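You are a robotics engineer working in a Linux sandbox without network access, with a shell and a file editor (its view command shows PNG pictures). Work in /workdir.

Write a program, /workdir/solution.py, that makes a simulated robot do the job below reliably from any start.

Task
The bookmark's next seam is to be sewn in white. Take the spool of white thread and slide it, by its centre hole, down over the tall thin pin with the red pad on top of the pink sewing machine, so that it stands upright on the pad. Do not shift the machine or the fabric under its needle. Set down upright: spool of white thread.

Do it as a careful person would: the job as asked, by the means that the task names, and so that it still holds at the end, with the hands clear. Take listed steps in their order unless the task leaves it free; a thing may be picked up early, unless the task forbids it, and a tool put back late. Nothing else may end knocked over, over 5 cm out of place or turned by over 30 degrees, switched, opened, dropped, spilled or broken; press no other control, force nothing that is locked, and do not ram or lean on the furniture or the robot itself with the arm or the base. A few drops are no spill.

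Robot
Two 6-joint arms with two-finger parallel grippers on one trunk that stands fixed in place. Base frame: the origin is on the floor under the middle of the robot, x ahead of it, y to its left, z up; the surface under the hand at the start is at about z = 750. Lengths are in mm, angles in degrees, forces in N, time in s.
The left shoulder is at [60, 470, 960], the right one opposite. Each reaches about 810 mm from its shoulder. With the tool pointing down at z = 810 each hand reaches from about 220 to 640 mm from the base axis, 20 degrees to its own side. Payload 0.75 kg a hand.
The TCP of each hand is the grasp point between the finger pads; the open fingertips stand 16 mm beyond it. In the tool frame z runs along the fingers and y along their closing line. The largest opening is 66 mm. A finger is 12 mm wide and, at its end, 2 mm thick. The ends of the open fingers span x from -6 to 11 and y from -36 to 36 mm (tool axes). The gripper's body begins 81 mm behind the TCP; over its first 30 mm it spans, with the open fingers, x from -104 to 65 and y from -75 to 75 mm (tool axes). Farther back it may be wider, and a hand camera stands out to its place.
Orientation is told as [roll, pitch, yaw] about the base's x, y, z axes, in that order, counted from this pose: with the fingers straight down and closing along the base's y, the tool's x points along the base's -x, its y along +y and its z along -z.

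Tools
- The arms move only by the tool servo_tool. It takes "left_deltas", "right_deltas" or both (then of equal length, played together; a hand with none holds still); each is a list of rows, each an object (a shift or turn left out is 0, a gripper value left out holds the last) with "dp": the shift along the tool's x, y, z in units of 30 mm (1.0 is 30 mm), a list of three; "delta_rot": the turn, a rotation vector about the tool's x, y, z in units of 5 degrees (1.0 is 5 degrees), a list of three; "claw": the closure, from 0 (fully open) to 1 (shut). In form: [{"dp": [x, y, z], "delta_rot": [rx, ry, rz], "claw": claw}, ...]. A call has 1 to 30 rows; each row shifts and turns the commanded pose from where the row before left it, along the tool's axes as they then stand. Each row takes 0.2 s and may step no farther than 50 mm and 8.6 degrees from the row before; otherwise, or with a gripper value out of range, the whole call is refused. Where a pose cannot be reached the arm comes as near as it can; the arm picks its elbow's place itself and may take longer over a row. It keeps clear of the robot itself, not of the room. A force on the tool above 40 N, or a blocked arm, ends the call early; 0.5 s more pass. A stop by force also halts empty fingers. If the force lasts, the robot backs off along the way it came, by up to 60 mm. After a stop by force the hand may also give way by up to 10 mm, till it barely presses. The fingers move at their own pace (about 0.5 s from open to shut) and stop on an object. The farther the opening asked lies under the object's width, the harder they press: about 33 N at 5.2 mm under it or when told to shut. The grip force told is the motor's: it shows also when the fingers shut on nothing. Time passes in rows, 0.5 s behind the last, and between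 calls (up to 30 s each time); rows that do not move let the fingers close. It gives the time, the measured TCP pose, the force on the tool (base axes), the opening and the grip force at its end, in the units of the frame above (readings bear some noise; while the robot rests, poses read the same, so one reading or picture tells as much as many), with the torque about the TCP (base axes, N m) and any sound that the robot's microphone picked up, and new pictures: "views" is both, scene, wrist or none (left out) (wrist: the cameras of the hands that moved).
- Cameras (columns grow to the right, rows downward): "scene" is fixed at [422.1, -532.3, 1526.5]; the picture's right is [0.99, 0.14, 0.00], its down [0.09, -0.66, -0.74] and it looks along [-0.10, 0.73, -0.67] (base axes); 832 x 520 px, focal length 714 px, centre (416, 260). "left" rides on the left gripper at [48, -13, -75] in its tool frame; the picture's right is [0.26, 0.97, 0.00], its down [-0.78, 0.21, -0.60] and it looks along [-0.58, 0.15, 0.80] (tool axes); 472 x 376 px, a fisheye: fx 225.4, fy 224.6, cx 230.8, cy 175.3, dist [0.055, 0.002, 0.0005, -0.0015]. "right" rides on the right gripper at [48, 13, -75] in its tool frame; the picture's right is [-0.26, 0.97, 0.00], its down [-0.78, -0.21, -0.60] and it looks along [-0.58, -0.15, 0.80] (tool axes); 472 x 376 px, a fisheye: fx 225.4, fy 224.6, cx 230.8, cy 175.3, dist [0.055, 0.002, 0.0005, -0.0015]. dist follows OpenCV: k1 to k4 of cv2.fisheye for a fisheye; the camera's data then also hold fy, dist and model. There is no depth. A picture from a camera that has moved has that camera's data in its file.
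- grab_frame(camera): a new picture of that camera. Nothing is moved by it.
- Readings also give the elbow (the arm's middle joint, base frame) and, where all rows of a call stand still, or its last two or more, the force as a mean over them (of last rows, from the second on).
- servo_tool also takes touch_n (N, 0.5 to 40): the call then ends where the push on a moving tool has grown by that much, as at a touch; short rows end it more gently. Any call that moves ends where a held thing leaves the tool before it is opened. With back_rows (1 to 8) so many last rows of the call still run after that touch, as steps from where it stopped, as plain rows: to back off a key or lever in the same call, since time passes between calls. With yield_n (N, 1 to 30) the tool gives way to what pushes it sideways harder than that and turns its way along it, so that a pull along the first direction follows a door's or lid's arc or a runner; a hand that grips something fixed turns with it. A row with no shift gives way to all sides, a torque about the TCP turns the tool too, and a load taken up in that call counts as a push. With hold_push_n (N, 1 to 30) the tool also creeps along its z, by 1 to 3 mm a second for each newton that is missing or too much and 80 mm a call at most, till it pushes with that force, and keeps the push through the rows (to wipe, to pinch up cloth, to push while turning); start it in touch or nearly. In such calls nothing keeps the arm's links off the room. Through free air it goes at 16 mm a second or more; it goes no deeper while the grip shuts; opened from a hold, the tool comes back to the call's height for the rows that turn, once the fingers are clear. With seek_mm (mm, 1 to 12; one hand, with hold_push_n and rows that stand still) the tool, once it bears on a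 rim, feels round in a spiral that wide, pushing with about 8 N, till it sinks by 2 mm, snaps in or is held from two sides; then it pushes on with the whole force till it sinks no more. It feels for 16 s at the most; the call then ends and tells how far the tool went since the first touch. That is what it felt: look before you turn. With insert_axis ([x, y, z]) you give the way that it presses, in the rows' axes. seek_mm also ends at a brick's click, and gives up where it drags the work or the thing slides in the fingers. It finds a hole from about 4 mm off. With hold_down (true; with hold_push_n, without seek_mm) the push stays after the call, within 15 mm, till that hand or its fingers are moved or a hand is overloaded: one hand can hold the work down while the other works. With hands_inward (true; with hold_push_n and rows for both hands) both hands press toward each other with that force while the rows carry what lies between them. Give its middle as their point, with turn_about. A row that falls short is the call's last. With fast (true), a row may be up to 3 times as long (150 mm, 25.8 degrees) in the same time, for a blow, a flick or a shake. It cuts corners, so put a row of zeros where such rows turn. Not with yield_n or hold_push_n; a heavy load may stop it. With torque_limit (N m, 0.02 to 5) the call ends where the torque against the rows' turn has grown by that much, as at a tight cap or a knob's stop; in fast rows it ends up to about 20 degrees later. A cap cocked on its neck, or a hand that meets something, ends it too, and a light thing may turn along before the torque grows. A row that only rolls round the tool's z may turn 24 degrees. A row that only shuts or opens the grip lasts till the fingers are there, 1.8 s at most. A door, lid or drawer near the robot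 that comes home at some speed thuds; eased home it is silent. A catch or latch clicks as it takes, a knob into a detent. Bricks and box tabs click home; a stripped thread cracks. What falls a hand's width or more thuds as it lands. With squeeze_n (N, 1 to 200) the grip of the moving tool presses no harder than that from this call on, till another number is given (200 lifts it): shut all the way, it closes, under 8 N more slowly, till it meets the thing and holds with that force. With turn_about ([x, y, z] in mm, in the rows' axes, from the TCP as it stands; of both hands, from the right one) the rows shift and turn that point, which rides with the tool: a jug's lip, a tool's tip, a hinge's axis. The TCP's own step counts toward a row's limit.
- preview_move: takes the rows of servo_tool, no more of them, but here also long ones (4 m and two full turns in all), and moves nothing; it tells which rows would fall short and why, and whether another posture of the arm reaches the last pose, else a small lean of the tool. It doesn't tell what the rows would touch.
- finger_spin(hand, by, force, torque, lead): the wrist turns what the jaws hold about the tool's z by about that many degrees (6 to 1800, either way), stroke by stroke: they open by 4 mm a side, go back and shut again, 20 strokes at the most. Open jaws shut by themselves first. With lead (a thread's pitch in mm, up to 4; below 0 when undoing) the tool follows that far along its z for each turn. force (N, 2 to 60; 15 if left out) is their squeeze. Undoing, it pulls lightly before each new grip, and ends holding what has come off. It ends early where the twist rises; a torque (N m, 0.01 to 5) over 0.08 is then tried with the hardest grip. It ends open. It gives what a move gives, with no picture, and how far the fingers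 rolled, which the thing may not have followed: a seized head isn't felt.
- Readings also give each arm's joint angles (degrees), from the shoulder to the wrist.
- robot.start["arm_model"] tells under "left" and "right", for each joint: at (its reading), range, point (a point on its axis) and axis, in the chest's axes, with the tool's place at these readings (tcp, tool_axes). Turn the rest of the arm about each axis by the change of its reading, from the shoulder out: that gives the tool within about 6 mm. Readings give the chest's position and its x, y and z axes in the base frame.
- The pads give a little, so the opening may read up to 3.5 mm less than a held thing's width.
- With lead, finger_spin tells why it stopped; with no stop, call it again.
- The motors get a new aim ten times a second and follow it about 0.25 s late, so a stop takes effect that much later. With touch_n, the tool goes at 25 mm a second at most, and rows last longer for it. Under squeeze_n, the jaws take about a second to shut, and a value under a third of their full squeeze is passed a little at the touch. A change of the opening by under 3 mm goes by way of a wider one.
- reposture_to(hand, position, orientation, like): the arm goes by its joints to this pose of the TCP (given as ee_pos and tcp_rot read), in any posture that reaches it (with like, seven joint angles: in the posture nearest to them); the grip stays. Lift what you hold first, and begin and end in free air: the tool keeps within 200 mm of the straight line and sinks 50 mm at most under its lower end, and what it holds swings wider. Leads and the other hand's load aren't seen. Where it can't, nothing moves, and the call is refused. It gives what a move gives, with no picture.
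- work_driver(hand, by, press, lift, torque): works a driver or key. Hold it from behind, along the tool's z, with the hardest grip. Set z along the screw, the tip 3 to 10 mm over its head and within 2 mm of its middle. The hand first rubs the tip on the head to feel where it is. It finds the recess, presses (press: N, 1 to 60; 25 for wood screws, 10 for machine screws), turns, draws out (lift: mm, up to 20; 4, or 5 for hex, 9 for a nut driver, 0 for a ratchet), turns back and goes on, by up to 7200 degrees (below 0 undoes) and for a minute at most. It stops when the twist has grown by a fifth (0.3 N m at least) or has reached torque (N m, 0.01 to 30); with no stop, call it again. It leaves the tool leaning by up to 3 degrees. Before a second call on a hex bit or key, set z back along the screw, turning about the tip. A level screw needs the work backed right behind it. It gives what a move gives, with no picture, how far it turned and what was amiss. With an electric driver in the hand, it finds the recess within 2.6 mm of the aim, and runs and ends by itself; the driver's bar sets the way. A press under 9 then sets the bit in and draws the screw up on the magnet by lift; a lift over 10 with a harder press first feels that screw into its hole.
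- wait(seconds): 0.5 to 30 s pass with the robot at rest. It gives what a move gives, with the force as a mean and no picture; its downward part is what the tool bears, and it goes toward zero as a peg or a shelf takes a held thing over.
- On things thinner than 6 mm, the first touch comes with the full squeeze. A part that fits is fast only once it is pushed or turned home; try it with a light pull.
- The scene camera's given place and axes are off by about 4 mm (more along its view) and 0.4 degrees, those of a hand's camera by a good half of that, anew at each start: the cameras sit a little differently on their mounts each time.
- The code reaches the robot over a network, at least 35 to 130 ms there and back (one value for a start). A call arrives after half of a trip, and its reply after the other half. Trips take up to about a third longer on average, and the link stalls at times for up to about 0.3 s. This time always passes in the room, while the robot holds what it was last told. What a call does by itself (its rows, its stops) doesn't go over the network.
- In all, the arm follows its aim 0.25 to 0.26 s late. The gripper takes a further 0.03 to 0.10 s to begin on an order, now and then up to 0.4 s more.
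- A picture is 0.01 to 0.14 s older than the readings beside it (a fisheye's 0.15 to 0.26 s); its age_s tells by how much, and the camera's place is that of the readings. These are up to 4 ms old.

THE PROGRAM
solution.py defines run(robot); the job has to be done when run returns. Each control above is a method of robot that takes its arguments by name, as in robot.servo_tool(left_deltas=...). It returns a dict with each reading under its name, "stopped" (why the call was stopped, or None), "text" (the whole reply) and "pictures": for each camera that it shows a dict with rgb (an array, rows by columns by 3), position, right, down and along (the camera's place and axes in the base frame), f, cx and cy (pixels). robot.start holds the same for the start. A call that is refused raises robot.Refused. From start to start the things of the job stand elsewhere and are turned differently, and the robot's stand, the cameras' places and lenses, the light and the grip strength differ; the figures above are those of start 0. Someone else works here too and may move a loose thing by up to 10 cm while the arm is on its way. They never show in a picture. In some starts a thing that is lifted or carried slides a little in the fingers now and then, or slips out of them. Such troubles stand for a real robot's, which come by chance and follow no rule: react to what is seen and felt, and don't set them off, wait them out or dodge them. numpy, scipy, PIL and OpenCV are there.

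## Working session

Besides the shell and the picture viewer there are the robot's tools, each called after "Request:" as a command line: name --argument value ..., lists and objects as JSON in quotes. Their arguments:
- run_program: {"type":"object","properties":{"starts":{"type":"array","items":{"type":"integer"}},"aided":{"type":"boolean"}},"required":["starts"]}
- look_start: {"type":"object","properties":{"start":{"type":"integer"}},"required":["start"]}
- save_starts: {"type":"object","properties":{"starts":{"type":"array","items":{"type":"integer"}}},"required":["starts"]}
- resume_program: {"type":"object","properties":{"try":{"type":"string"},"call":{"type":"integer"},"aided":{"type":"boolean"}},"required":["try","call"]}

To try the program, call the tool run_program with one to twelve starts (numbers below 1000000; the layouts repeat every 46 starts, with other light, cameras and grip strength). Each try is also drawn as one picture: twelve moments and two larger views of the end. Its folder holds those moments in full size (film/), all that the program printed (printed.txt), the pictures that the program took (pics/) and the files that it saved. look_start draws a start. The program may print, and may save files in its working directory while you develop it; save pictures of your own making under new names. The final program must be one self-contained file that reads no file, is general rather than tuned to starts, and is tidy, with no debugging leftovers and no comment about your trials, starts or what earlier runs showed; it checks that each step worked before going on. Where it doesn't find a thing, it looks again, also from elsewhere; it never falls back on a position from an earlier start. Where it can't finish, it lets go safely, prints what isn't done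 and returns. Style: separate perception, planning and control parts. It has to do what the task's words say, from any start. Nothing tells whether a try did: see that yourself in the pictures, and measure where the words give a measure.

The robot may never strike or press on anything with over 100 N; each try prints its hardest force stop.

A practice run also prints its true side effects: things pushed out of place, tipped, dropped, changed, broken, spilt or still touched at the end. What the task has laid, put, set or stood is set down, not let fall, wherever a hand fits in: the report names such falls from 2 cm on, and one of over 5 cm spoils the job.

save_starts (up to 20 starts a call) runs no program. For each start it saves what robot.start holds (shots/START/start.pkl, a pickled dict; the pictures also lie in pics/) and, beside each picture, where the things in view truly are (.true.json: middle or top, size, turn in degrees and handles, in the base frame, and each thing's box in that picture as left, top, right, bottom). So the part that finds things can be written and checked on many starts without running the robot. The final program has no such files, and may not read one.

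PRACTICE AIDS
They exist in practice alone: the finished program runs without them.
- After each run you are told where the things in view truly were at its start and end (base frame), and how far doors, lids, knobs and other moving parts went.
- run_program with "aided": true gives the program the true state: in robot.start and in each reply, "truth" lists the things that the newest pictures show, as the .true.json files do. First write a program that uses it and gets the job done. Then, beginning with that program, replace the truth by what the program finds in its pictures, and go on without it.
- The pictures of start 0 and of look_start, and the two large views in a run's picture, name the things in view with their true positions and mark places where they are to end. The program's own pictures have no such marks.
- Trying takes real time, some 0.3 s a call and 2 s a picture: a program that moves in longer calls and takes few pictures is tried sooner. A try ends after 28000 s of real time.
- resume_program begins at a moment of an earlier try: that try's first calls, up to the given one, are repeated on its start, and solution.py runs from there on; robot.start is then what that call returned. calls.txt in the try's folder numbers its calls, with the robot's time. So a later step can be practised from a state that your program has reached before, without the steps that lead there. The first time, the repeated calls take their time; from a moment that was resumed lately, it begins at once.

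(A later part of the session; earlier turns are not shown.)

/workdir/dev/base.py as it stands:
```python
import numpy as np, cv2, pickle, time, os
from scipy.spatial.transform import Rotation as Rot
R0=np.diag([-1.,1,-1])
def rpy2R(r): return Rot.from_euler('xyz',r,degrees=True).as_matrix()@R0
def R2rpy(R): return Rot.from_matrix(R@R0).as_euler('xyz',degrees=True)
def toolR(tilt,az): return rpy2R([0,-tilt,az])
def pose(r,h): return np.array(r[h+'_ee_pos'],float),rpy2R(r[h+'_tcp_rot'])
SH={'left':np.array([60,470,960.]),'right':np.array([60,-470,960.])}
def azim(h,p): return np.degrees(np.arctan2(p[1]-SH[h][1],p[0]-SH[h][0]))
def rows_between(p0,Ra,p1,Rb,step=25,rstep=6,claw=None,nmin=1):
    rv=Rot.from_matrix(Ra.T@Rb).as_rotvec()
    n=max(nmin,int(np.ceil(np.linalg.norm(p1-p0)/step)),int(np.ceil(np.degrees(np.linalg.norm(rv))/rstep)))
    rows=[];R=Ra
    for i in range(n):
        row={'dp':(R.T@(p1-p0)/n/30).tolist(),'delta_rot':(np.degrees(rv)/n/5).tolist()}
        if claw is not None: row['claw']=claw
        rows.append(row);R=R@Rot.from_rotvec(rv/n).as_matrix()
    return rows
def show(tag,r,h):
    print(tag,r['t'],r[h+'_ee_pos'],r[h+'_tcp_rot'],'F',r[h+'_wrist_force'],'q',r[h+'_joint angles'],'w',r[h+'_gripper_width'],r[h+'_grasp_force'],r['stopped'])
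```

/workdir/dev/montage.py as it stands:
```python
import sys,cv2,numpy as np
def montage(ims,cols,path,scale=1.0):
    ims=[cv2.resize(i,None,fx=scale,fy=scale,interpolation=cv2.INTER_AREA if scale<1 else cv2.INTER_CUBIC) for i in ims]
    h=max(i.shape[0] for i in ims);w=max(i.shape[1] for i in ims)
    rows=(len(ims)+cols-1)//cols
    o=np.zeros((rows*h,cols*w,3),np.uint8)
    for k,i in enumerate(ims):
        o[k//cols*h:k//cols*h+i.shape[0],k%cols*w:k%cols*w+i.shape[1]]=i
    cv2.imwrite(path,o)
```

View /workdir/view/a.png

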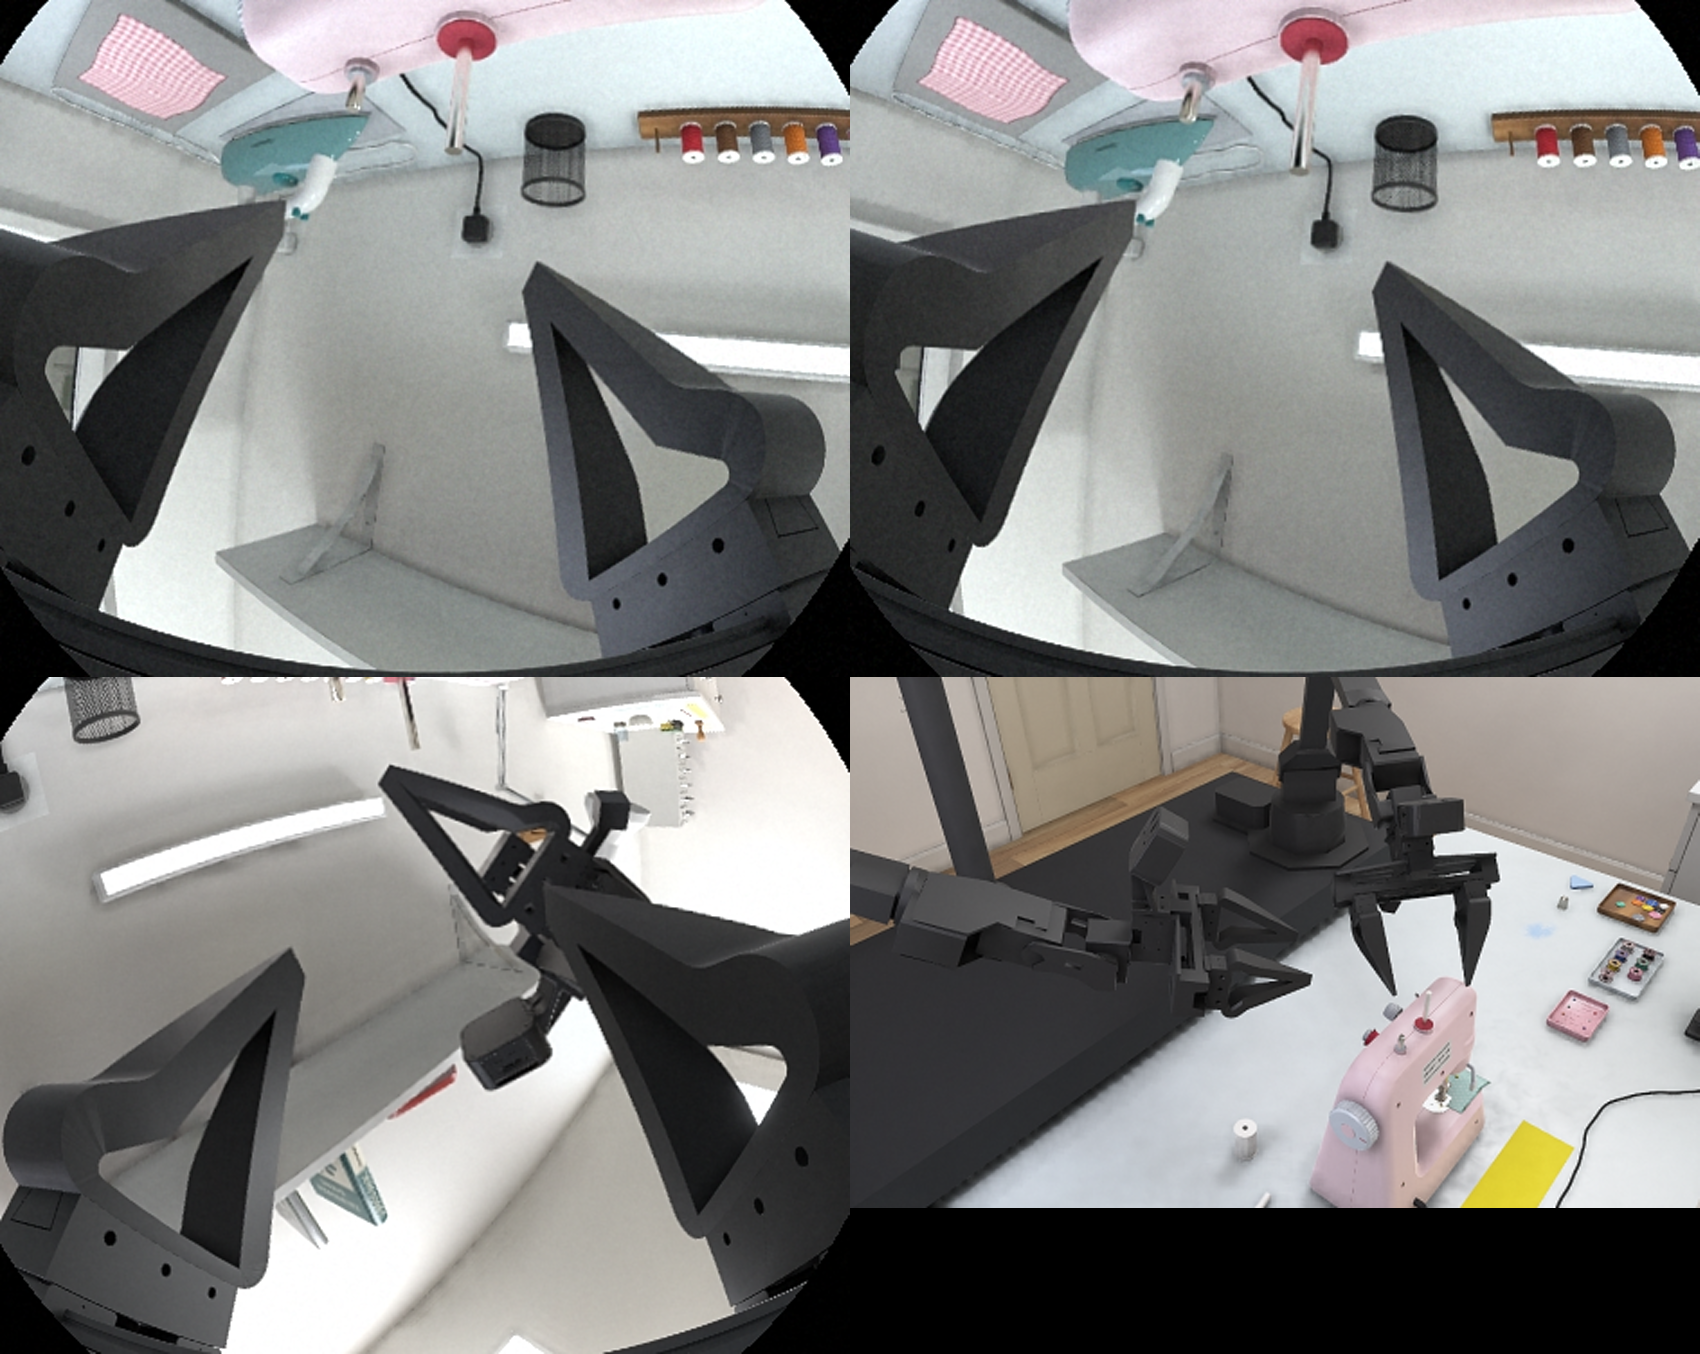

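```bash
cd /workdir; cat >> dev/base.py <<'E'
L1,L2,L3,BEND=305.94,300.0,199.8,11.31
SG={'left':-1,'right':1}
def Rx(a): return Rot.from_euler('x',a,degrees=True).as_matrix()
def Ry(a): return Rot.from_euler('y',a,degrees=True).as_matrix()
def Rz(a): return Rot.from_euler('z',a,degrees=True).as_matrix()
WT=np.array([[0,0,1.],[0,1,0],[-1,0,0]])
def qof(r,h):
    j=np.array(r[h+'_joint angles']);s=SG[h]
    return np.array([s*j[0],j[1],j[3],s*j[4],j[5],s*j[6]])
def jof(q,h):
    s=SG[h];return [float(x) for x in (s*q[0],q[1],0,q[2],s*q[3],q[4],s*q[5])]
def fk(h,q):
    A=Rz(q[0]);e=SH[h]+A@Ry(q[1]+BEND)@[0,0,L1];F=A@Ry(q[1]+q[2]-90);w=e+F[:,0]*L2
    R=F@Rx(q[3])@Ry(q[4])@Rx(q[5])@WT
    return w+L3*R[:,2],R
def ik(h,p,R,near=None):
    w=p-L3*R[:,2]-SH[h];az=np.degrees(np.arctan2(w[1],w[0]));r=np.hypot(w[0],w[1]);D=np.linalg.norm(w)
    if D>L1+L2: return None
    el=np.degrees(np.arctan2(w[2],r));a=np.degrees(np.arccos((L1**2+D*D-L2**2)/(2*L1*D)));b=np.degrees(np.arccos((L2**2+D*D-L1**2)/(2*L2*D)))
    q1=90-(el+a)-BEND;q2=90-(el-b)-q1
    M=(Rz(az)@Ry(q1+q2-90)).T@R@WT.T
    p5=np.degrees(np.arccos(np.clip(M[0,0],-1,1)));r4=np.degrees(np.arctan2(M[1,0],-M[2,0]))
    ref=0 if near is None else near[3]
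    if abs((r4-ref+180)%360-180)>90: r4=(r4+360)%360-180;p5=-p5
    N=(Rx(r4)@Ry(p5)).T@M;r6=np.degrees(np.arctan2(N[2,1],N[1,1]))
    return np.array([az,q1,q2,r4,p5,r6])
def rays(c,uv):
    uv=np.atleast_2d(np.array(uv,float));x=(uv[:,0]-c['cx'])/c['f'];y=(uv[:,1]-c['cy'])/c.get('fy',c['f'])
    if c.get('model')=='fisheye':
        td=np.hypot(x,y)+1e-12;t=td.copy();k=c['dist']
        for _ in range(12): t=td/(1+k[0]*t**2+k[1]*t**4+k[2]*t**6+k[3]*t**8)
        d=np.c_[x/td*np.sin(t),y/td*np.sin(t),np.cos(t)]
    else: d=np.c_[x,y,np.ones_like(x)];d/=np.linalg.norm(d,axis=1)[:,None]
    return d@np.array([c['right'],c['down'],c['along']])
def proj(c,X):
    d=(np.array(X,float)-c['position'])@np.array([c['right'],c['down'],c['along']]).T
    x,y,z=d[...,0],d[...,1],d[...,2]
    if c.get('model')=='fisheye':
        r=np.hypot(x,y)+1e-9;t=np.arctan2(r,z);k=c['dist'];s=t*(1+k[0]*t**2+k[1]*t**4+k[2]*t**6+k[3]*t**8)/r
    else: s=1/z
    return np.stack([c['cx']+c['f']*x*s,c['cy']+c.get('fy',c['f'])*y*s],-1)
E
cat > dev/e2.py <<'E'
def run(robot):
    r=robot.start;log=[]
    T={t['name']:t for t in r['truth']}
    pin=np.array(T['spool pin']['top']);sp=np.array(T['spool of white thread']['centre'])
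    Q={}
    def rec(tag,h):
        print(tag,'cmd',np.round(Q[h],1),np.round(fk(h,Q[h])[0],1),'err',np.round(qof(r,h)-Q[h],1));show('   ',r,h)
        extra=[l for l in r['text'].split('\n') if not l.startswith(('t:','left_','right_','chest'))];print('   ',extra)
    def jump(h,p,R):
        nonlocal r
        q=ik(h,np.array(p,float),R);Q[h]=q
        r=robot.reposture_to(hand=h,position=[float(x) for x in p],orientation=R2rpy(R).tolist(),like=jof(q,h));rec('jump',h)
    def go(h,p,R,claw=None,step=15,**k):
        nonlocal r
        p0,Ra=fk(h,Q[h]);Q[h]=ik(h,np.array(p,float),R,Q[h])
        r=robot.servo_tool(**{h+'_deltas':rows_between(p0,Ra,np.array(p,float),R,claw=claw,step=step)+[{}]},**k);rec('go',h)
    def snap(tag,cams):
        o={'tag':tag,'r':{k:v for k,v in r.items() if k!='pictures'},'pics':{}}
        for c in cams:
            g=robot.grab_frame(camera=c);o['pics'][c]=g['pictures'][c];o['truth']=g.get('truth')
        print(tag,[(t['centre'],t.get('tilt')) for t in o['truth'] if t['name']=='spool of white thread'])
        log.append(o);pickle.dump(log,open('log.pkl','wb'))
    dirv=lambda a:np.array([np.cos(np.radians(a)),np.sin(np.radians(a)),0])
    h,o='left','right'
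    az=azim(h,sp);R=toolR(50,az);g=sp+[0,0,9]
    jump(h,g-120*R[:,2]+[0,0,60],R);snap('far',[h,'scene'])
    go(h,g-70*R[:,2],R);snap('near',[h])
    go(h,g-35*R[:,2]+[0,0,5],R);snap('nearer',[h])
    go(h,g+[0,0,5],R);snap('at',[h,'scene'])
    go(h,g+[0,0,5],R,claw=1,squeeze_n=15);r=robot.wait(seconds=1);rec('shut',h);snap('shut',[h,'scene'])
    go(h,g+[0,0,100]-20*dirv(az),R);snap('lift',[h])
    go(h,g+[0,0,300]-60*dirv(az),R,step=30)
    az=azim(h,pin);R=toolR(50,az)
    a2=azim(o,pin)
    jump(o,pin+[0,0,70]-90*dirv(a2),toolR(55,a2));snap('obs',[o])
    jump(h,pin+[0,0,110],R);snap('over',[h,o,'scene'])
    go(h,pin+[0,0,88],R);snap('over2',[h,o,'scene'])
    go(o,pin+[0,0,55]-65*dirv(a2),toolR(55,a2));snap('over3',[h,o,'scene'])
E
cat dev/base.py dev/e2.py > solution.py
```

```text
(no output)
```

Request:
run_program --starts '[2,6,17]' --aided true

```text
start 2: the program ran to its end; ended at 25 s after 31 calls; force stops 0; side effects: none; picture: runs/005_start2/film.png
truly, at the start (base frame, mm): spool of white thread middle [375.0, -41.0, 771.0], turned 116.0 degrees; spool pin top [522.0, 60.0, 969.0], turned -90.0 degrees; thread tension knob middle [466.0, 100.0, 924.0], turned to 135.0 degrees (shut 0.0, open 270.0); spindle cap middle [467.0, 51.0, 925.0], turned -90.0 degrees; top thread bobbin middle [475.0, 51.0, 924.0], turned -90.0 degrees; bobbin winder spindle middle [522.0, 18.0, 974.0], turned to -0.0 degrees (shut 0.0, open 360.0); sewing light button middle [485.0, 8.0, 930.0], slid to -0.0 (shut 0.0, open 2.0); handwheel middle [516.0, -43.0, 908.0], turned to -0.0 degrees (shut 0.0, open 360.0); start and stop button middle [471.0, 0.0, 854.0], slid to -0.0 (shut 0.0, open 2.0); bobbin cover middle [485.0, 130.0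, 802.0], slid to 0.0 (shut 0.0, open 34.0); presser foot lever middle [558.0, 127.0, 859.0], turned to -0.0 degrees (shut 0.0, open 75.0); sewing machine middle [514.0, 79.0, 879.0], turned -90.0 degrees; presser foot middle [525.0, 129.0, 820.0], slid to 0.5 (shut 0.0, open 7.0); dotted fabric piece middle [511.0, 164.0, 802.0], its own corners [[467.0, 205.0, 795.0], [467.0, 123.0, 804.0], [555.0, 123.0, 804.0], [555.0, 204.0, 790.0]], 96% lying open; floral fabric piece middle [512.0, 165.0, 800.0], its own corners [[468.0, 204.0, 788.0], [468.0, 124.0, 803.0], [556.0, 124.0, 803.0], [556.0, 204.0, 789.0]], 98% lying open; lint brush middle [441.0, -116.0, 754.0], turned -82.0 degrees
truly, at the end (base frame, mm): spool of white thread middle [395.0, -126.0, 771.0], turned 117.0 degrees; spool pin top [522.0, 60.0, 969.0], turned -90.0 degrees; bobbin winder spindle middle [522.0, 18.0, 974.0], turned to -0.0 degrees (shut 0.0, open 360.0); sewing light button middle [485.0, 8.0, 930.0], slid to -0.0 (shut 0.0, open 2.0); spindle cap middle [467.0, 51.0, 925.0], turned -90.0 degrees; top thread bobbin middle [475.0, 51.0, 924.0], turned -90.0 degrees; speed switch middle [478.0, -1.0, 905.0], slid to 0.0 (shut 0.0, open 10.0); handwheel middle [516.0, -43.0, 908.0], turned to -0.0 degrees (shut 0.0, open 360.0); thread tension knob middle [466.0, 100.0, 924.0], turned to 135.0 degrees (shut 0.0, open 270.0); thread take-up lever middle [488.0, 117.0, 942.0], turned to 0.0 degrees (shut 0.0, open 60.0); start and stop button middle [471.0, 0.0, 854.0], slid to -0.0 (shut 0.0, open 2.0); sewing machine middle [514.0, 79.0, 879.0], turned -90.0 degrees; presser foot lever middle [558.0, 127.0, 859.0], turned to -0.0 degrees (shut 0.0, open 75.0); presser foot middle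 [525.0, 129.0, 820.0], slid to 0.5 (shut 0.0, open 7.0); bobbin cover middle [485.0, 130.0, 802.0], slid to 0.0 (shut 0.0, open 34.0); lower bobbin middle [498.0, 134.0, 794.0], turned -90.0 degrees
truly, parts that move: thread tension knob turns from 0 (shut) to 270 (open) degrees: 135 at the start, 135 to 135 on the way, 135 at the end; bobbin winder spindle turns from 0 (shut) to 360 (open) degrees: -0 at the start, -0 to -0 on the way, -0 at the end; sewing light button slides from 0 (shut) to 2 (open) mm: -0 at the start, -0 to -0 on the way, -0 at the end; handwheel turns from 0 (shut) to 360 (open) degrees: -0 at the start, -0 to -0 on the way, -0 at the end; start and stop button slides from 0 (shut) to 2 (open) mm: -0 at the start, -0 to -0 on the way, -0 at the end; bobbin cover slides from 0 (shut) to 34 (open) mm: 0 at the start, 0 to 0 on the way, 0 at the end; presser foot lever turns from 0 (shut) to 75 (open) degrees: -0 at the start, -0 to -0 on the way, -0 at the end; presser foot slides from 0 (shut) to 7 (open) mm: 0.5 at the start, 0.5 to 0.5 on the way, 0.5 at the end
's z of: [180.0, -180.0]"]
at [([395.0, -126.0, 771.0], 0)]
go cmd [-58.3  43.   95.5   0.   -8.5  -0. ] [375. -41. 785.] err [ 0.   0.6  0.4 -0.1  0.3  0.1]
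    12.3 [372.5, -36.6, 776.8] [-0.1, -48.9, -58.2] F [-4.2, 9.2, 3.9] q [58.3, 43.6, 0.0, 95.9, 0.1, -8.2, -0.1] w 0.0 19.4 None
    ["left joints allow a turn about the tool's z of: [180.0, -180.0]"]
shut cmd [-58.3  43.   95.5   0.   -8.5  -0. ] [375. -41. 785.] err [ 0.   0.6  0.3 -0.1  0.3  0.1]
    13.8 [372.6, -36.8, 776.8] [-0.1, -48.9, -58.2] F [-4.9, 8.5, 4.6] q [58.3, 43.6, 0.0, 95.8, 0.1, -8.2, -0.1] w 0.0 19.5 None
    []
shut [([395.0, -126.0, 771.0], 0)]
go cmd [-58.3  28.  100.9  -0.    1.1   0. ] [364.5 -24.  880. ] err [ 0.   2.8 -0.5  0.3  0.4 -0.3]
    16.2 [363.2, -21.2, 854.6] [-0.1, -47.4, -58.2] F [10.1, -15.3, -8.4] q [58.3, 30.8, 0.0, 100.4, -0.3, 1.5, 0.3] w 0.0 19.4 None
    ["left joints allow a turn about the tool's z of: [230.0, -240.0]"]
lift [([395.0, -126.0, 771.0], 0)]
go cmd [-58.3   5.9  92.5   0.   31.6  -0. ] [ 343.5   10.1 1080. ] err [-0.1  2.5  0.6 -0.1  0.2  0.2]
    18.4 [343.5, 8.0, 1050.9] [-0.1, -46.6, -58.4] F [1.0, 1.0, -10.1] q [58.4, 8.4, 0.0, 93.1, 0.1, 31.8, -0.2] w 0.0 19.2 None
    ["left joints allow a turn about the tool's z of: [170.0, -170.0]"]
jump cmd [48.9 19.7 83.6  0.  21.8 -0. ] [ 462.9   -7.8 1039. ] err [ 0.2  0.3 -0.4 -0.   1.   0. ]
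    20.7 [461.3, -7.2, 1035.6] [0.2, -54.1, 48.9] F [1.5, 3.9, 6.7] q [49.1, 20.0, 0.0, 83.2, 0.0, 22.8, 0.0] w 65.9 0.1 None
    []
obs [([395.0, -126.0, 771.0], 0)]
jump cmd [-41.6  21.3  70.7   0.   38.   -0. ] [ 522.   60. 1079.] err [-0.1  0.2  1.1 -0.5 -0.2  0. ]
    22.1 [519.1, 59.9, 1068.7] [-0.8, -48.9, -41.0] F [-17.5, 14.1, -7.6] q [41.7, 21.5, 0.0, 71.8, 0.5, 37.8, 0.0] w 0.0 19.2 None
    []
over [([395.0, -126.0, 771.0], 0)]
go cmd [-41.6  21.6  74.4   0.   34.   -0. ] [ 522.   60. 1057.] err [-0.1  0.4 -0.3 -0.4  0.5  0.2]
    23.5 [520.8, 58.6, 1054.3] [-0.5, -49.5, -41.4] F [2.8, -3.1, 7.0] q [41.7, 22.0, 0.0, 74.1, 0.4, 34.5, -0.2] w 0.0 19.3 None
    ["left joints allow a turn about the tool's z of: [170.0, -170.0]"]
over2 [([395.0, -126.0, 771.0], 0)]
go cmd [48.9 25.2 77.7  0.  22.  -0. ] [ 479.3   11.  1024. ] err [ 0.1  0.3  0.9  0.1  0.3 -0.3]
    24.9 [476.3, 9.1, 1012.9] [-0.1, -53.6, 49.2] F [-13.4, -15.0, -3.0] q [49.0, 25.5, 0.0, 78.6, 0.1, 22.3, -0.3] w 65.9 0.1 None
    ["right joints allow a turn about the tool's z of: [170.0, -170.0]"]
over3 [([395.0, -126.0, 771.0], 0)]

start 6: the program ran to its end; ended at 24 s after 31 calls; force stops 0; side effects: spool white is still touched; picture: runs/005_start6/film.png
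truly, at the start (base frame, mm): spool of white thread middle [335.0, -17.0, 771.0], turned -21.0 degrees; spool pin top [472.0, 60.0, 969.0], turned -90.0 degrees; thread tension knob middle [416.0, 100.0, 924.0], turned to 135.0 degrees (shut 0.0, open 270.0); bobbin winder spindle middle [472.0, 18.0, 974.0], turned to -0.0 degrees (shut 0.0, open 360.0); speed switch middle [428.0, -1.0, 905.0], slid to 0.0 (shut 0.0, open 10.0); needle bar middle [470.0, 129.0, 854.0], slid to 0.1 (shut 0.0, open 15.0); handwheel middle [466.0, -43.0, 908.0], turned to -0.0 degrees (shut 0.0, open 360.0); presser foot lever middle [508.0, 127.0, 859.0], turned to -0.0 degrees (shut 0.0, open 75.0); start and stop button middle [421.0, 0.0, 854.0], slid to -0.0 (shut 0.0, open 2.0); sewing machine middle [464.0, 79.0, 879.0], turned -90.0 degrees; bobbin cover middle [435.0, 130.0, 802.0], slid to 0.0 (shut 0.0, open 34.0); presser foot middle [475.0, 129.0, 820.0], slid to 0.5 (shut 0.0, open 7.0); dotted fabric piece middle [461.0, 164.0, 802.0], its own corners [[417.0, 205.0, 795.0], [417.0, 123.0, 804.0], [505.0, 123.0, 804.0], [505.0, 204.0, 790.0]], 96% lying open; floral fabric piece middle [462.0, 165.0, 800.0], its own corners [[418.0, 204.0, 788.0], [418.0, 124.0, 803.0], [506.0, 124.0, 803.0], [506.0, 204.0, 789.0]], 98% lying open; lower bobbin middle [448.0, 134.0, 794.0], turned -90.0 degrees; lint brush middle [391.0, -116.0, 754.0], turned -82.0 degrees
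truly, at the end (base frame, mm): spool of white thread middle [471.0, 54.0, 1046.0], turned 0.0 degrees; spool pin top [472.0, 60.0, 969.0], turned -90.0 degrees; bobbin winder spindle middle [472.0, 18.0, 974.0], turned to -0.0 degrees (shut 0.0, open 360.0); sewing light button middle [435.0, 8.0, 930.0], slid to -0.0 (shut 0.0, open 2.0); spindle cap middle [417.0, 51.0, 925.0], turned -90.0 degrees; top thread bobbin middle [425.0, 51.0, 924.0], turned -90.0 degrees; speed switch middle [428.0, -1.0, 905.0], slid to 0.0 (shut 0.0, open 10.0); thread take-up lever middle [438.0, 117.0, 942.0], turned to 0.0 degrees (shut 0.0, open 60.0); handwheel middle [466.0, -43.0, 908.0], turned to -0.0 degrees (shut 0.0, open 360.0); thread tension knob middle [416.0, 100.0, 924.0], turned to 135.0 degrees (shut 0.0, open 270.0); start and stop button middle [421.0, 0.0, 854.0], slid to -0.0 (shut 0.0, open 2.0); sewing machine middle [464.0, 79.0, 879.0], turned -90.0 degrees; presser foot lever middle [508.0, 127.0, 859.0], turned to -0.0 degrees (shut 0.0, open 75.0); needle bar middle [470.0, 129.0, 854.0], slid to 0.1 (shut 0.0, open 15.0); presser foot middle [475.0, 129.0, 820.0], slid to 0.5 (shut 0.0, open 7.0); bobbin cover middle [435.0, 130.0, 802.0], slid to 0.0 (shut 0.0, open 34.0)
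truly, parts that move: thread tension knob turns from 0 (shut) to 270 (open) degrees: 135 at the start, 135 to 135 on the way, 135 at the end; bobbin winder spindle turns from 0 (shut) to 360 (open) degrees: -0 at the start, -0 to -0 on the way, -0 at the end; speed switch slides from 0 (shut) to 10 (open) mm: 0 at the start, 0 to 0 on the way, 0 at the end; needle bar slides from 0 (shut) to 15 (open) mm: 0.1 at the start, 0.1 to 0.1 on the way, 0.1 at the end; handwheel turns from 0 (shut) to 360 (open) degrees: -0 at the start, -0 to -0 on the way, -0 at the end; presser foot lever turns from 0 (shut) to 75 (open) degrees: -0 at the start, -0 to -0 on the way, -0 at the end; start and stop button slides from 0 (shut) to 2 (open) mm: -0 at the start, -0 to -0 on the way, -0 at the end; bobbin cover slides from 0 (shut) to 34 (open) mm: 0 at the start, 0 to 0 on the way, 0 at the end
, -170.0]"]
at [([335.0, -17.0, 771.0], 0)]
go cmd [-60.5  38.3 106.4   0.  -14.7   0. ] [335. -17. 785.] err [-0.1  0.5  0.5  0.2 -0.2  0.2]
    11.4 [332.1, -12.7, 777.8] [0.4, -49.1, -61.1] F [-4.2, 7.2, 4.3] q [60.6, 38.8, 0.0, 106.9, -0.2, -14.9, -0.2] w 24.2 12.8 None
    ["left joints allow a turn about the tool's z of: [170.0, -170.0]"]
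shut cmd [-60.5  38.3 106.4   0.  -14.7   0. ] [335. -17. 785.] err [-0.1  0.5  0.5  0.2 -0.1  0.2]
    12.9 [332.3, -13.2, 777.7] [0.3, -49.2, -61.1] F [-2.8, 6.3, 4.1] q [60.6, 38.8, 0.0, 106.9, -0.2, -14.8, -0.2] w 24.2 12.8 None
    []
shut [([327.0, -22.0, 771.0], 0)]
go cmd [-60.5  22.2 111.4  -0.   -3.6   0. ] [3.252e+02 4.000e-01 8.800e+02] err [-0.1  2.8 -0.5  2.6 -0.2 -2.5]
    15.3 [323.3, 1.0, 857.4] [-0.1, -47.9, -60.7] F [7.6, -12.9, -8.6] q [60.6, 25.0, 0.0, 110.9, -2.6, -3.8, 2.5] w 24.2 12.9 None
    ["left joints allow a turn about the tool's z of: [190.0, -190.0]"]
lift [([320.0, -7.0, 851.0], 1)]
go cmd [-60.5  -1.7 101.9  -0.   29.8   0. ] [ 305.5   35.2 1080. ] err [-0.1  2.2  0.9 -0.3 -0.3  0.4]
    17.5 [304.8, 33.4, 1055.2] [-0.1, -47.3, -60.8] F [1.1, -1.4, -8.7] q [60.6, 0.5, 0.0, 102.8, 0.3, 29.5, -0.4] w 24.2 12.9 None
    ["left joints allow a turn about the tool's z of: [170.0, -170.0]"]
jump cmd [52.1 13.7 92.4  0.  18.8 -0. ] [ 416.8  -11.1 1039. ] err [ 0.2  0.4 -0.1  0.3  0.7  0.1]
    19.9 [415.1, -10.8, 1035.0] [0.6, -54.2, 51.6] F [-0.7, -0.3, 6.4] q [52.3, 14.1, 0.0, 92.3, 0.3, 19.5, 0.1] w 66.0 0.0 None
    []
obs [([305.0, 28.0, 1051.0], 2)]
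jump cmd [-44.9  13.8  81.9   0.   34.3  -0. ] [ 472.   60. 1079.] err [-0.2  0.2  1.  -0.  -0.3  0.2]
    21.1 [468.8, 59.8, 1069.7] [0.2, -49.1, -45.3] F [-12.5, 11.0, -6.0] q [45.1, 14.0, 0.0, 82.9, 0.0, 34.0, -0.2] w 24.2 12.1 None
    []
over [([470.0, 54.0, 1063.0], 1)]
go cmd [-44.9  14.3  85.3   0.   30.3  -0. ] [ 472.   60. 1057.] err [-0.   0.4 -0.1 -0.3  0.4  0.6]
    22.6 [471.1, 59.0, 1053.7] [0.2, -49.5, -45.4] F [1.9, -2.9, 6.0] q [44.9, 14.7, 0.0, 85.2, 0.3, 30.7, -0.6] w 24.2 12.7 None
    ["left joints allow a turn about the tool's z of: [170.0, -170.0]"]
over2 [([471.0, 53.0, 1047.0], 1)]
go cmd [52.1 19.1 87.4  0.  18.5 -0. ] [ 432.1    8.7 1024. ] err [-0.   0.5  0.4  0.1  0.8 -0.2]
    24.0 [430.5, 5.7, 1014.0] [0.0, -53.3, 52.1] F [-10.5, -12.8, -1.1] q [52.1, 19.6, 0.0, 87.8, 0.1, 19.3, -0.2] w 66.0 0.0 None
    ["right joints allow a turn about the tool's z of: [170.0, -170.0]"]
over3 [([471.0, 54.0, 1046.0], 1)]

start 17: the program ran to its end; ended at 24 s after 31 calls; force stops 0; side effects: spool white is still touched; spool white does not stay where it was left; picture: runs/005_start17/film.png
truly, at the start (base frame, mm): spool of white thread middle [367.0, -30.0, 771.0], turned -59.0 degrees; spool pin top [522.0, 60.0, 969.0], turned -90.0 degrees; thread tension knob middle [466.0, 100.0, 924.0], turned to 135.0 degrees (shut 0.0, open 270.0); spindle cap middle [467.0, 51.0, 925.0], turned -90.0 degrees; top thread bobbin middle [475.0, 51.0, 924.0], turned -90.0 degrees; sewing light button middle [485.0, 8.0, 930.0], slid to -0.0 (shut 0.0, open 2.0); bobbin winder spindle middle [522.0, 18.0, 974.0], turned to -0.0 degrees (shut 0.0, open 360.0); handwheel middle [516.0, -43.0, 908.0], turned to -0.0 degrees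 (shut 0.0, open 360.0); start and stop button middle [471.0, 0.0, 854.0], slid to -0.0 (shut 0.0, open 2.0); sewing machine middle [514.0, 79.0, 879.0], turned -90.0 degrees; lint brush middle [441.0, -116.0, 754.0], turned -82.0 degrees; bobbin cover middle [484.0, 130.0, 802.0], slid to 0.0 (shut 0.0, open 34.0); presser foot lever middle [558.0, 127.0, 859.0], turned to -0.0 degrees (shut 0.0, open 75.0); presser foot middle [525.0, 129.0, 820.0], slid to 0.5 (shut 0.0, open 7.0); dotted fabric piece middle [511.0, 164.0, 802.0], its own corners [[467.0, 205.0, 795.0], [467.0, 123.0, 804.0], [555.0, 123.0, 804.0], [554.0, 204.0, 790.0]], 96% lying open; floral fabric piece middle [512.0, 165.0, 800.0], its own corners [[468.0, 204.0, 788.0], [468.0, 124.0, 803.0], [556.0, 124.0, 803.0], [556.0, 205.0, 789.0]], 98% lying open
truly, at the end (base frame, mm): spool of white thread middle [528.0, 57.0, 1045.0], turned -50.0 degrees; spool pin top [522.0, 60.0, 969.0], turned -90.0 degrees; bobbin winder spindle middle [522.0, 18.0, 974.0], turned to -0.0 degrees (shut 0.0, open 360.0); sewing light button middle [485.0, 8.0, 930.0], slid to -0.0 (shut 0.0, open 2.0); spindle cap middle [467.0, 51.0, 925.0], turned -90.0 degrees; top thread bobbin middle [475.0, 51.0, 924.0], turned -90.0 degrees; speed switch middle [478.0, -1.0, 905.0], slid to 0.0 (shut 0.0, open 10.0); handwheel middle [516.0, -43.0, 908.0], turned to -0.0 degrees (shut 0.0, open 360.0); thread take-up lever middle [488.0, 117.0, 942.0], turned to 0.0 degrees (shut 0.0, open 60.0); thread tension knob middle [466.0, 100.0, 924.0], turned to 135.0 degrees (shut 0.0, open 270.0); start and stop button middle [471.0, 0.0, 854.0], slid to -0.0 (shut 0.0, open 2.0); sewing machine middle [514.0, 79.0,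 879.0], turned -90.0 degrees; presser foot lever middle [558.0, 127.0, 859.0], turned to -0.0 degrees (shut 0.0, open 75.0); presser foot middle [525.0, 129.0, 820.0], slid to 0.5 (shut 0.0, open 7.0); bobbin cover middle [484.0, 130.0, 802.0], slid to 0.0 (shut 0.0, open 34.0); lower bobbin middle [498.0, 134.0, 794.0], turned -90.0 degrees
truly, parts that move: thread tension knob turns from 0 (shut) to 270 (open) degrees: 135 at the start, 135 to 135 on the way, 135 at the end; sewing light button slides from 0 (shut) to 2 (open) mm: -0 at the start, -0 to -0 on the way, -0 at the end; bobbin winder spindle turns from 0 (shut) to 360 (open) degrees: -0 at the start, -0 to -0 on the way, -0 at the end; handwheel turns from 0 (shut) to 360 (open) degrees: -0 at the start, -0 to -0 on the way, -0 at the end; start and stop button slides from 0 (shut) to 2 (open) mm: -0 at the start, -0 to -0 on the way, -0 at the end; bobbin cover slides from 0 (shut) to 34 (open) mm: 0 at the start, 0 to 0 on the way, 0 at the end; presser foot lever turns from 0 (shut) to 75 (open) degrees: -0 at the start, -0 to -0 on the way, -0 at the end; presser foot slides from 0 (shut) to 7 (open) mm: 0.5 at the start, 0.5 to 0.5 on the way, 0.5 at the end
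's z of: [180.0, -180.0]"]
at [([367.0, -30.0, 771.0], 0)]
go cmd [-58.5  41.4  99.2  -0.  -10.6   0. ] [367. -30. 785.] err [ 0.1  0.4  0.6  0.6  0.  -0.6]
    11.1 [364.3, -25.1, 777.3] [-0.2, -49.0, -58.3] F [-5.3, 8.1, 5.5] q [58.4, 41.8, 0.0, 99.8, -0.6, -10.6, 0.6] w 24.3 13.9 None
    ["left joints allow a turn about the tool's z of: [180.0, -180.0]"]
shut cmd [-58.5  41.4  99.2  -0.  -10.6   0. ] [367. -30. 785.] err [ 0.1  0.5  0.6  0.6  0.  -0.7]
    12.7 [364.5, -25.3, 777.4] [-0.2, -49.0, -58.3] F [-5.0, 7.7, 4.9] q [58.4, 41.9, 0.0, 99.8, -0.6, -10.6, 0.7] w 24.3 14.6 None
    []
shut [([374.0, -27.0, 771.0], 2)]
go cmd [-58.5  26.  104.5  -0.   -0.5   0. ] [356.5 -13.  880. ] err [ 0.2  2.9 -0.5  0.2  0.2 -0.1]
    15.1 [356.1, -10.3, 855.0] [0.1, -47.6, -58.4] F [9.0, -14.5, -9.3] q [58.3, 28.9, 0.0, 104.0, -0.2, -0.3, 0.1] w 24.3 13.6 None
    ["left joints allow a turn about the tool's z of: [350.0, -350.0]"]
lift [([365.0, -13.0, 849.0], 3)]
go cmd [-58.5   3.4  95.8  -0.   30.9   0. ] [ 335.6   21.1 1080. ] err [ 0.2  2.5  0.7 -0.1 -0.1  0.2]
    17.4 [337.8, 19.9, 1051.1] [0.0, -46.9, -58.4] F [0.4, 0.2, -9.8] q [58.3, 5.9, 0.0, 96.5, 0.1, 30.8, -0.2] w 24.3 14.2 None
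    ["left joints allow a turn about the tool's z of: [170.0, -170.0]"]
jump cmd [48.9 19.7 83.6  0.  21.8 -0. ] [ 462.9   -7.8 1039. ] err [ 0.2  0.2 -0.2  0.3  0.4 -0.4]
    19.7 [461.1, -6.7, 1036.2] [0.0, -54.5, 49.2] F [1.7, 4.3, 7.8] q [49.1, 19.9, 0.0, 83.4, 0.3, 22.2, -0.4] w 65.9 0.0 None
    []
obs [([343.0, 15.0, 1046.0], 4)]
jump cmd [-41.6  21.3  70.7   0.   38.   -0. ] [ 522.   60. 1079.] err [-0.2  0.1  1.2 -0.2 -0.1  0.2]
    21.1 [518.4, 60.4, 1069.2] [-0.2, -48.9, -41.7] F [-16.1, 14.4, -7.2] q [41.8, 21.4, 0.0, 71.9, 0.2, 37.9, -0.2] w 24.3 13.4 None
    []
over [([526.0, 57.0, 1062.0], 5)]
go cmd [-41.6  21.6  74.4   0.   34.   -0. ] [ 522.   60. 1057.] err [-0.1  0.2  0.2 -0.2  0.1  0.1]
    22.6 [520.6, 59.7, 1053.6] [-0.2, -49.6, -41.5] F [2.6, -3.7, 7.0] q [41.7, 21.8, 0.0, 74.6, 0.2, 34.1, -0.1] w 24.3 13.7 None
    ["left joints allow a turn about the tool's z of: [170.0, -170.0]"]
over2 [([528.0, 57.0, 1047.0], 4)]
go cmd [48.9 25.2 77.7  0.  22.  -0. ] [ 479.3   11.  1024. ] err [-0.   0.4  0.8  0.4 -0.  -0.5]
    24.1 [477.6, 9.1, 1013.6] [0.0, -53.9, 49.0] F [-13.7, -16.3, -4.1] q [48.9, 25.6, 0.0, 78.5, 0.4, 22.0, -0.5] w 65.9 0.1 None
    ["right joints allow a turn about the tool's z of: [170.0, -170.0]"]
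over3 [([528.0, 57.0, 1045.0], 4)]
```

```bash
cd /workdir; cat > dev/v1.py <<'E'
import sys,pickle;sys.path.insert(0,'dev')
from montage import *
ims=[]
for d in ['005_start6','005_start17']:
    L={o['tag']:o for o in pickle.load(open(f'runs/{d}/log.pkl','rb'))}
    for t,c in [('far','left'),('near','left'),('at','left'),('lift','left'),('over2','left'),('over3','right')]:
        ims.append(L[t]['pics'][c]['rgb'][::-1,::-1,::-1].copy())
montage(ims,3,'view/a.png',1.15)
E
python3 dev/v1.py; grep -E "^(far|near|nearer|at) " runs/005_start2/printed.txt
```

```text
far [([375.0, -41.0, 771.0], 0)]
near [([395.0, -126.0, 771.0], 0)]
nearer [([395.0, -126.0, 771.0], 0)]
at [([395.0, -126.0, 771.0], 0)]
```

View /workdir/view/a.png

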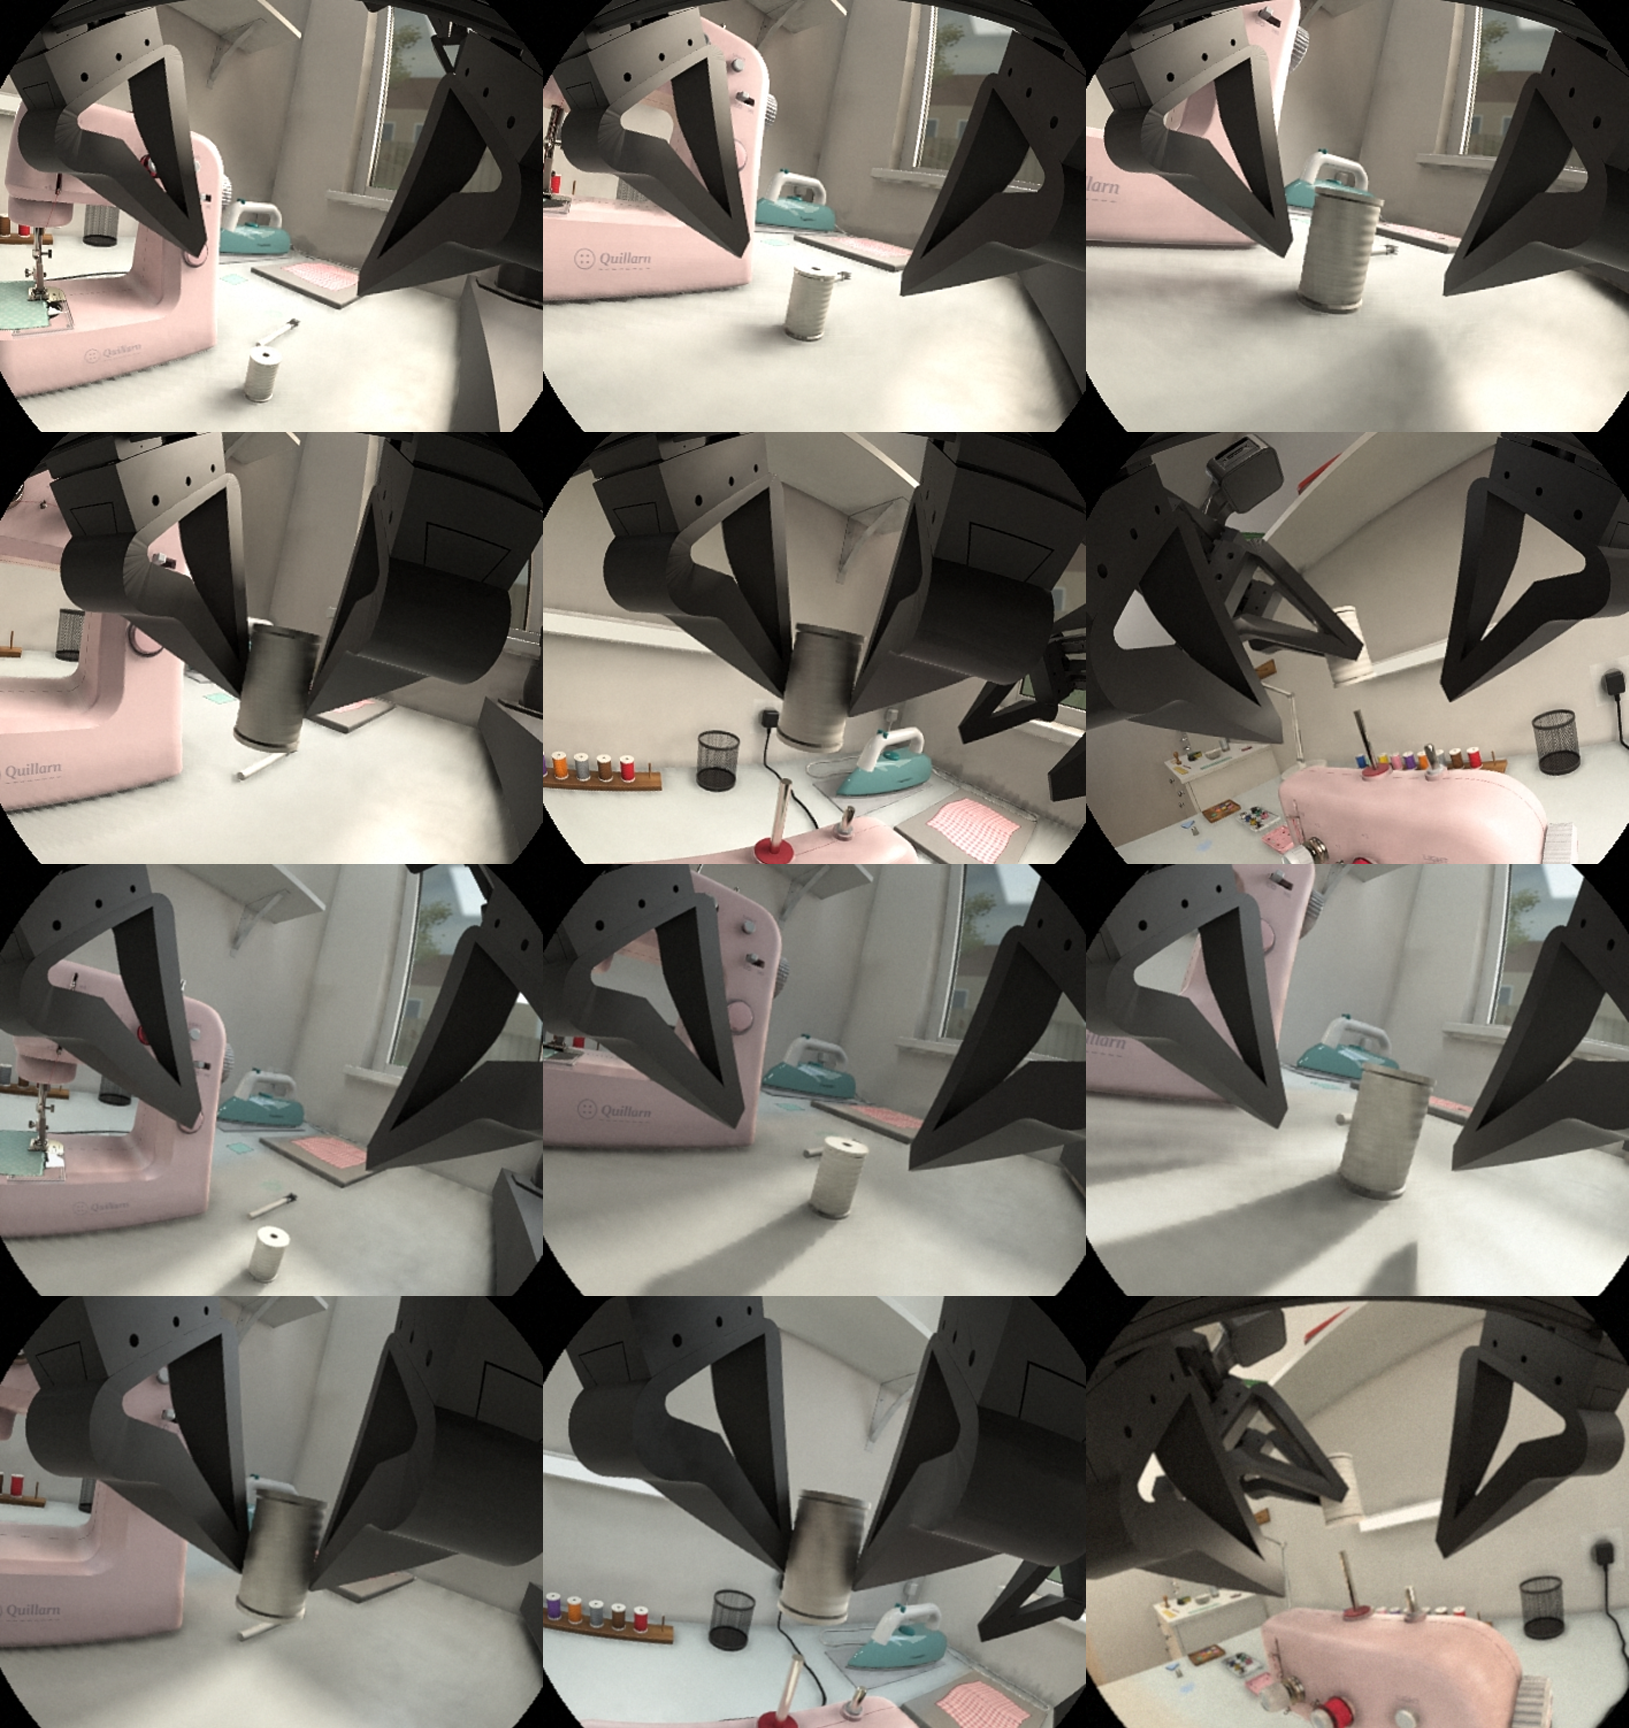

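```bash
cd /workdir; cat > dev/v1.py <<'E'
import sys,pickle;sys.path.insert(0,'dev')
from montage import *
from base import *
ims=[]
for d,P in [('005_start6',[472,60,1020]),('005_start17',[522,60,1020])]:
    L={o['tag']:o for o in pickle.load(open(f'runs/{d}/log.pkl','rb'))}
    for t,c in [('over3','left'),('over3','right'),('over3','scene')]:
        p=L[t]['pics'][c];u,v=proj(p,P);im=p['rgb'][:,:,::-1].copy()
        if c=='left': im=im[0:220,150:300][::-1,::-1]
        elif c=='right': im=im[60:236,170:290][::-1,::-1]
        else: im=cv2.getRectSubPix(im,(100,146),(round(u)+.5,round(v)+.5))
        ims.append(cv2.resize(im,(540,792),interpolation=cv2.INTER_CUBIC))
montage(ims,3,'view/a.png',1)
E
python3 dev/v1.py
```

```text
(no output)
```

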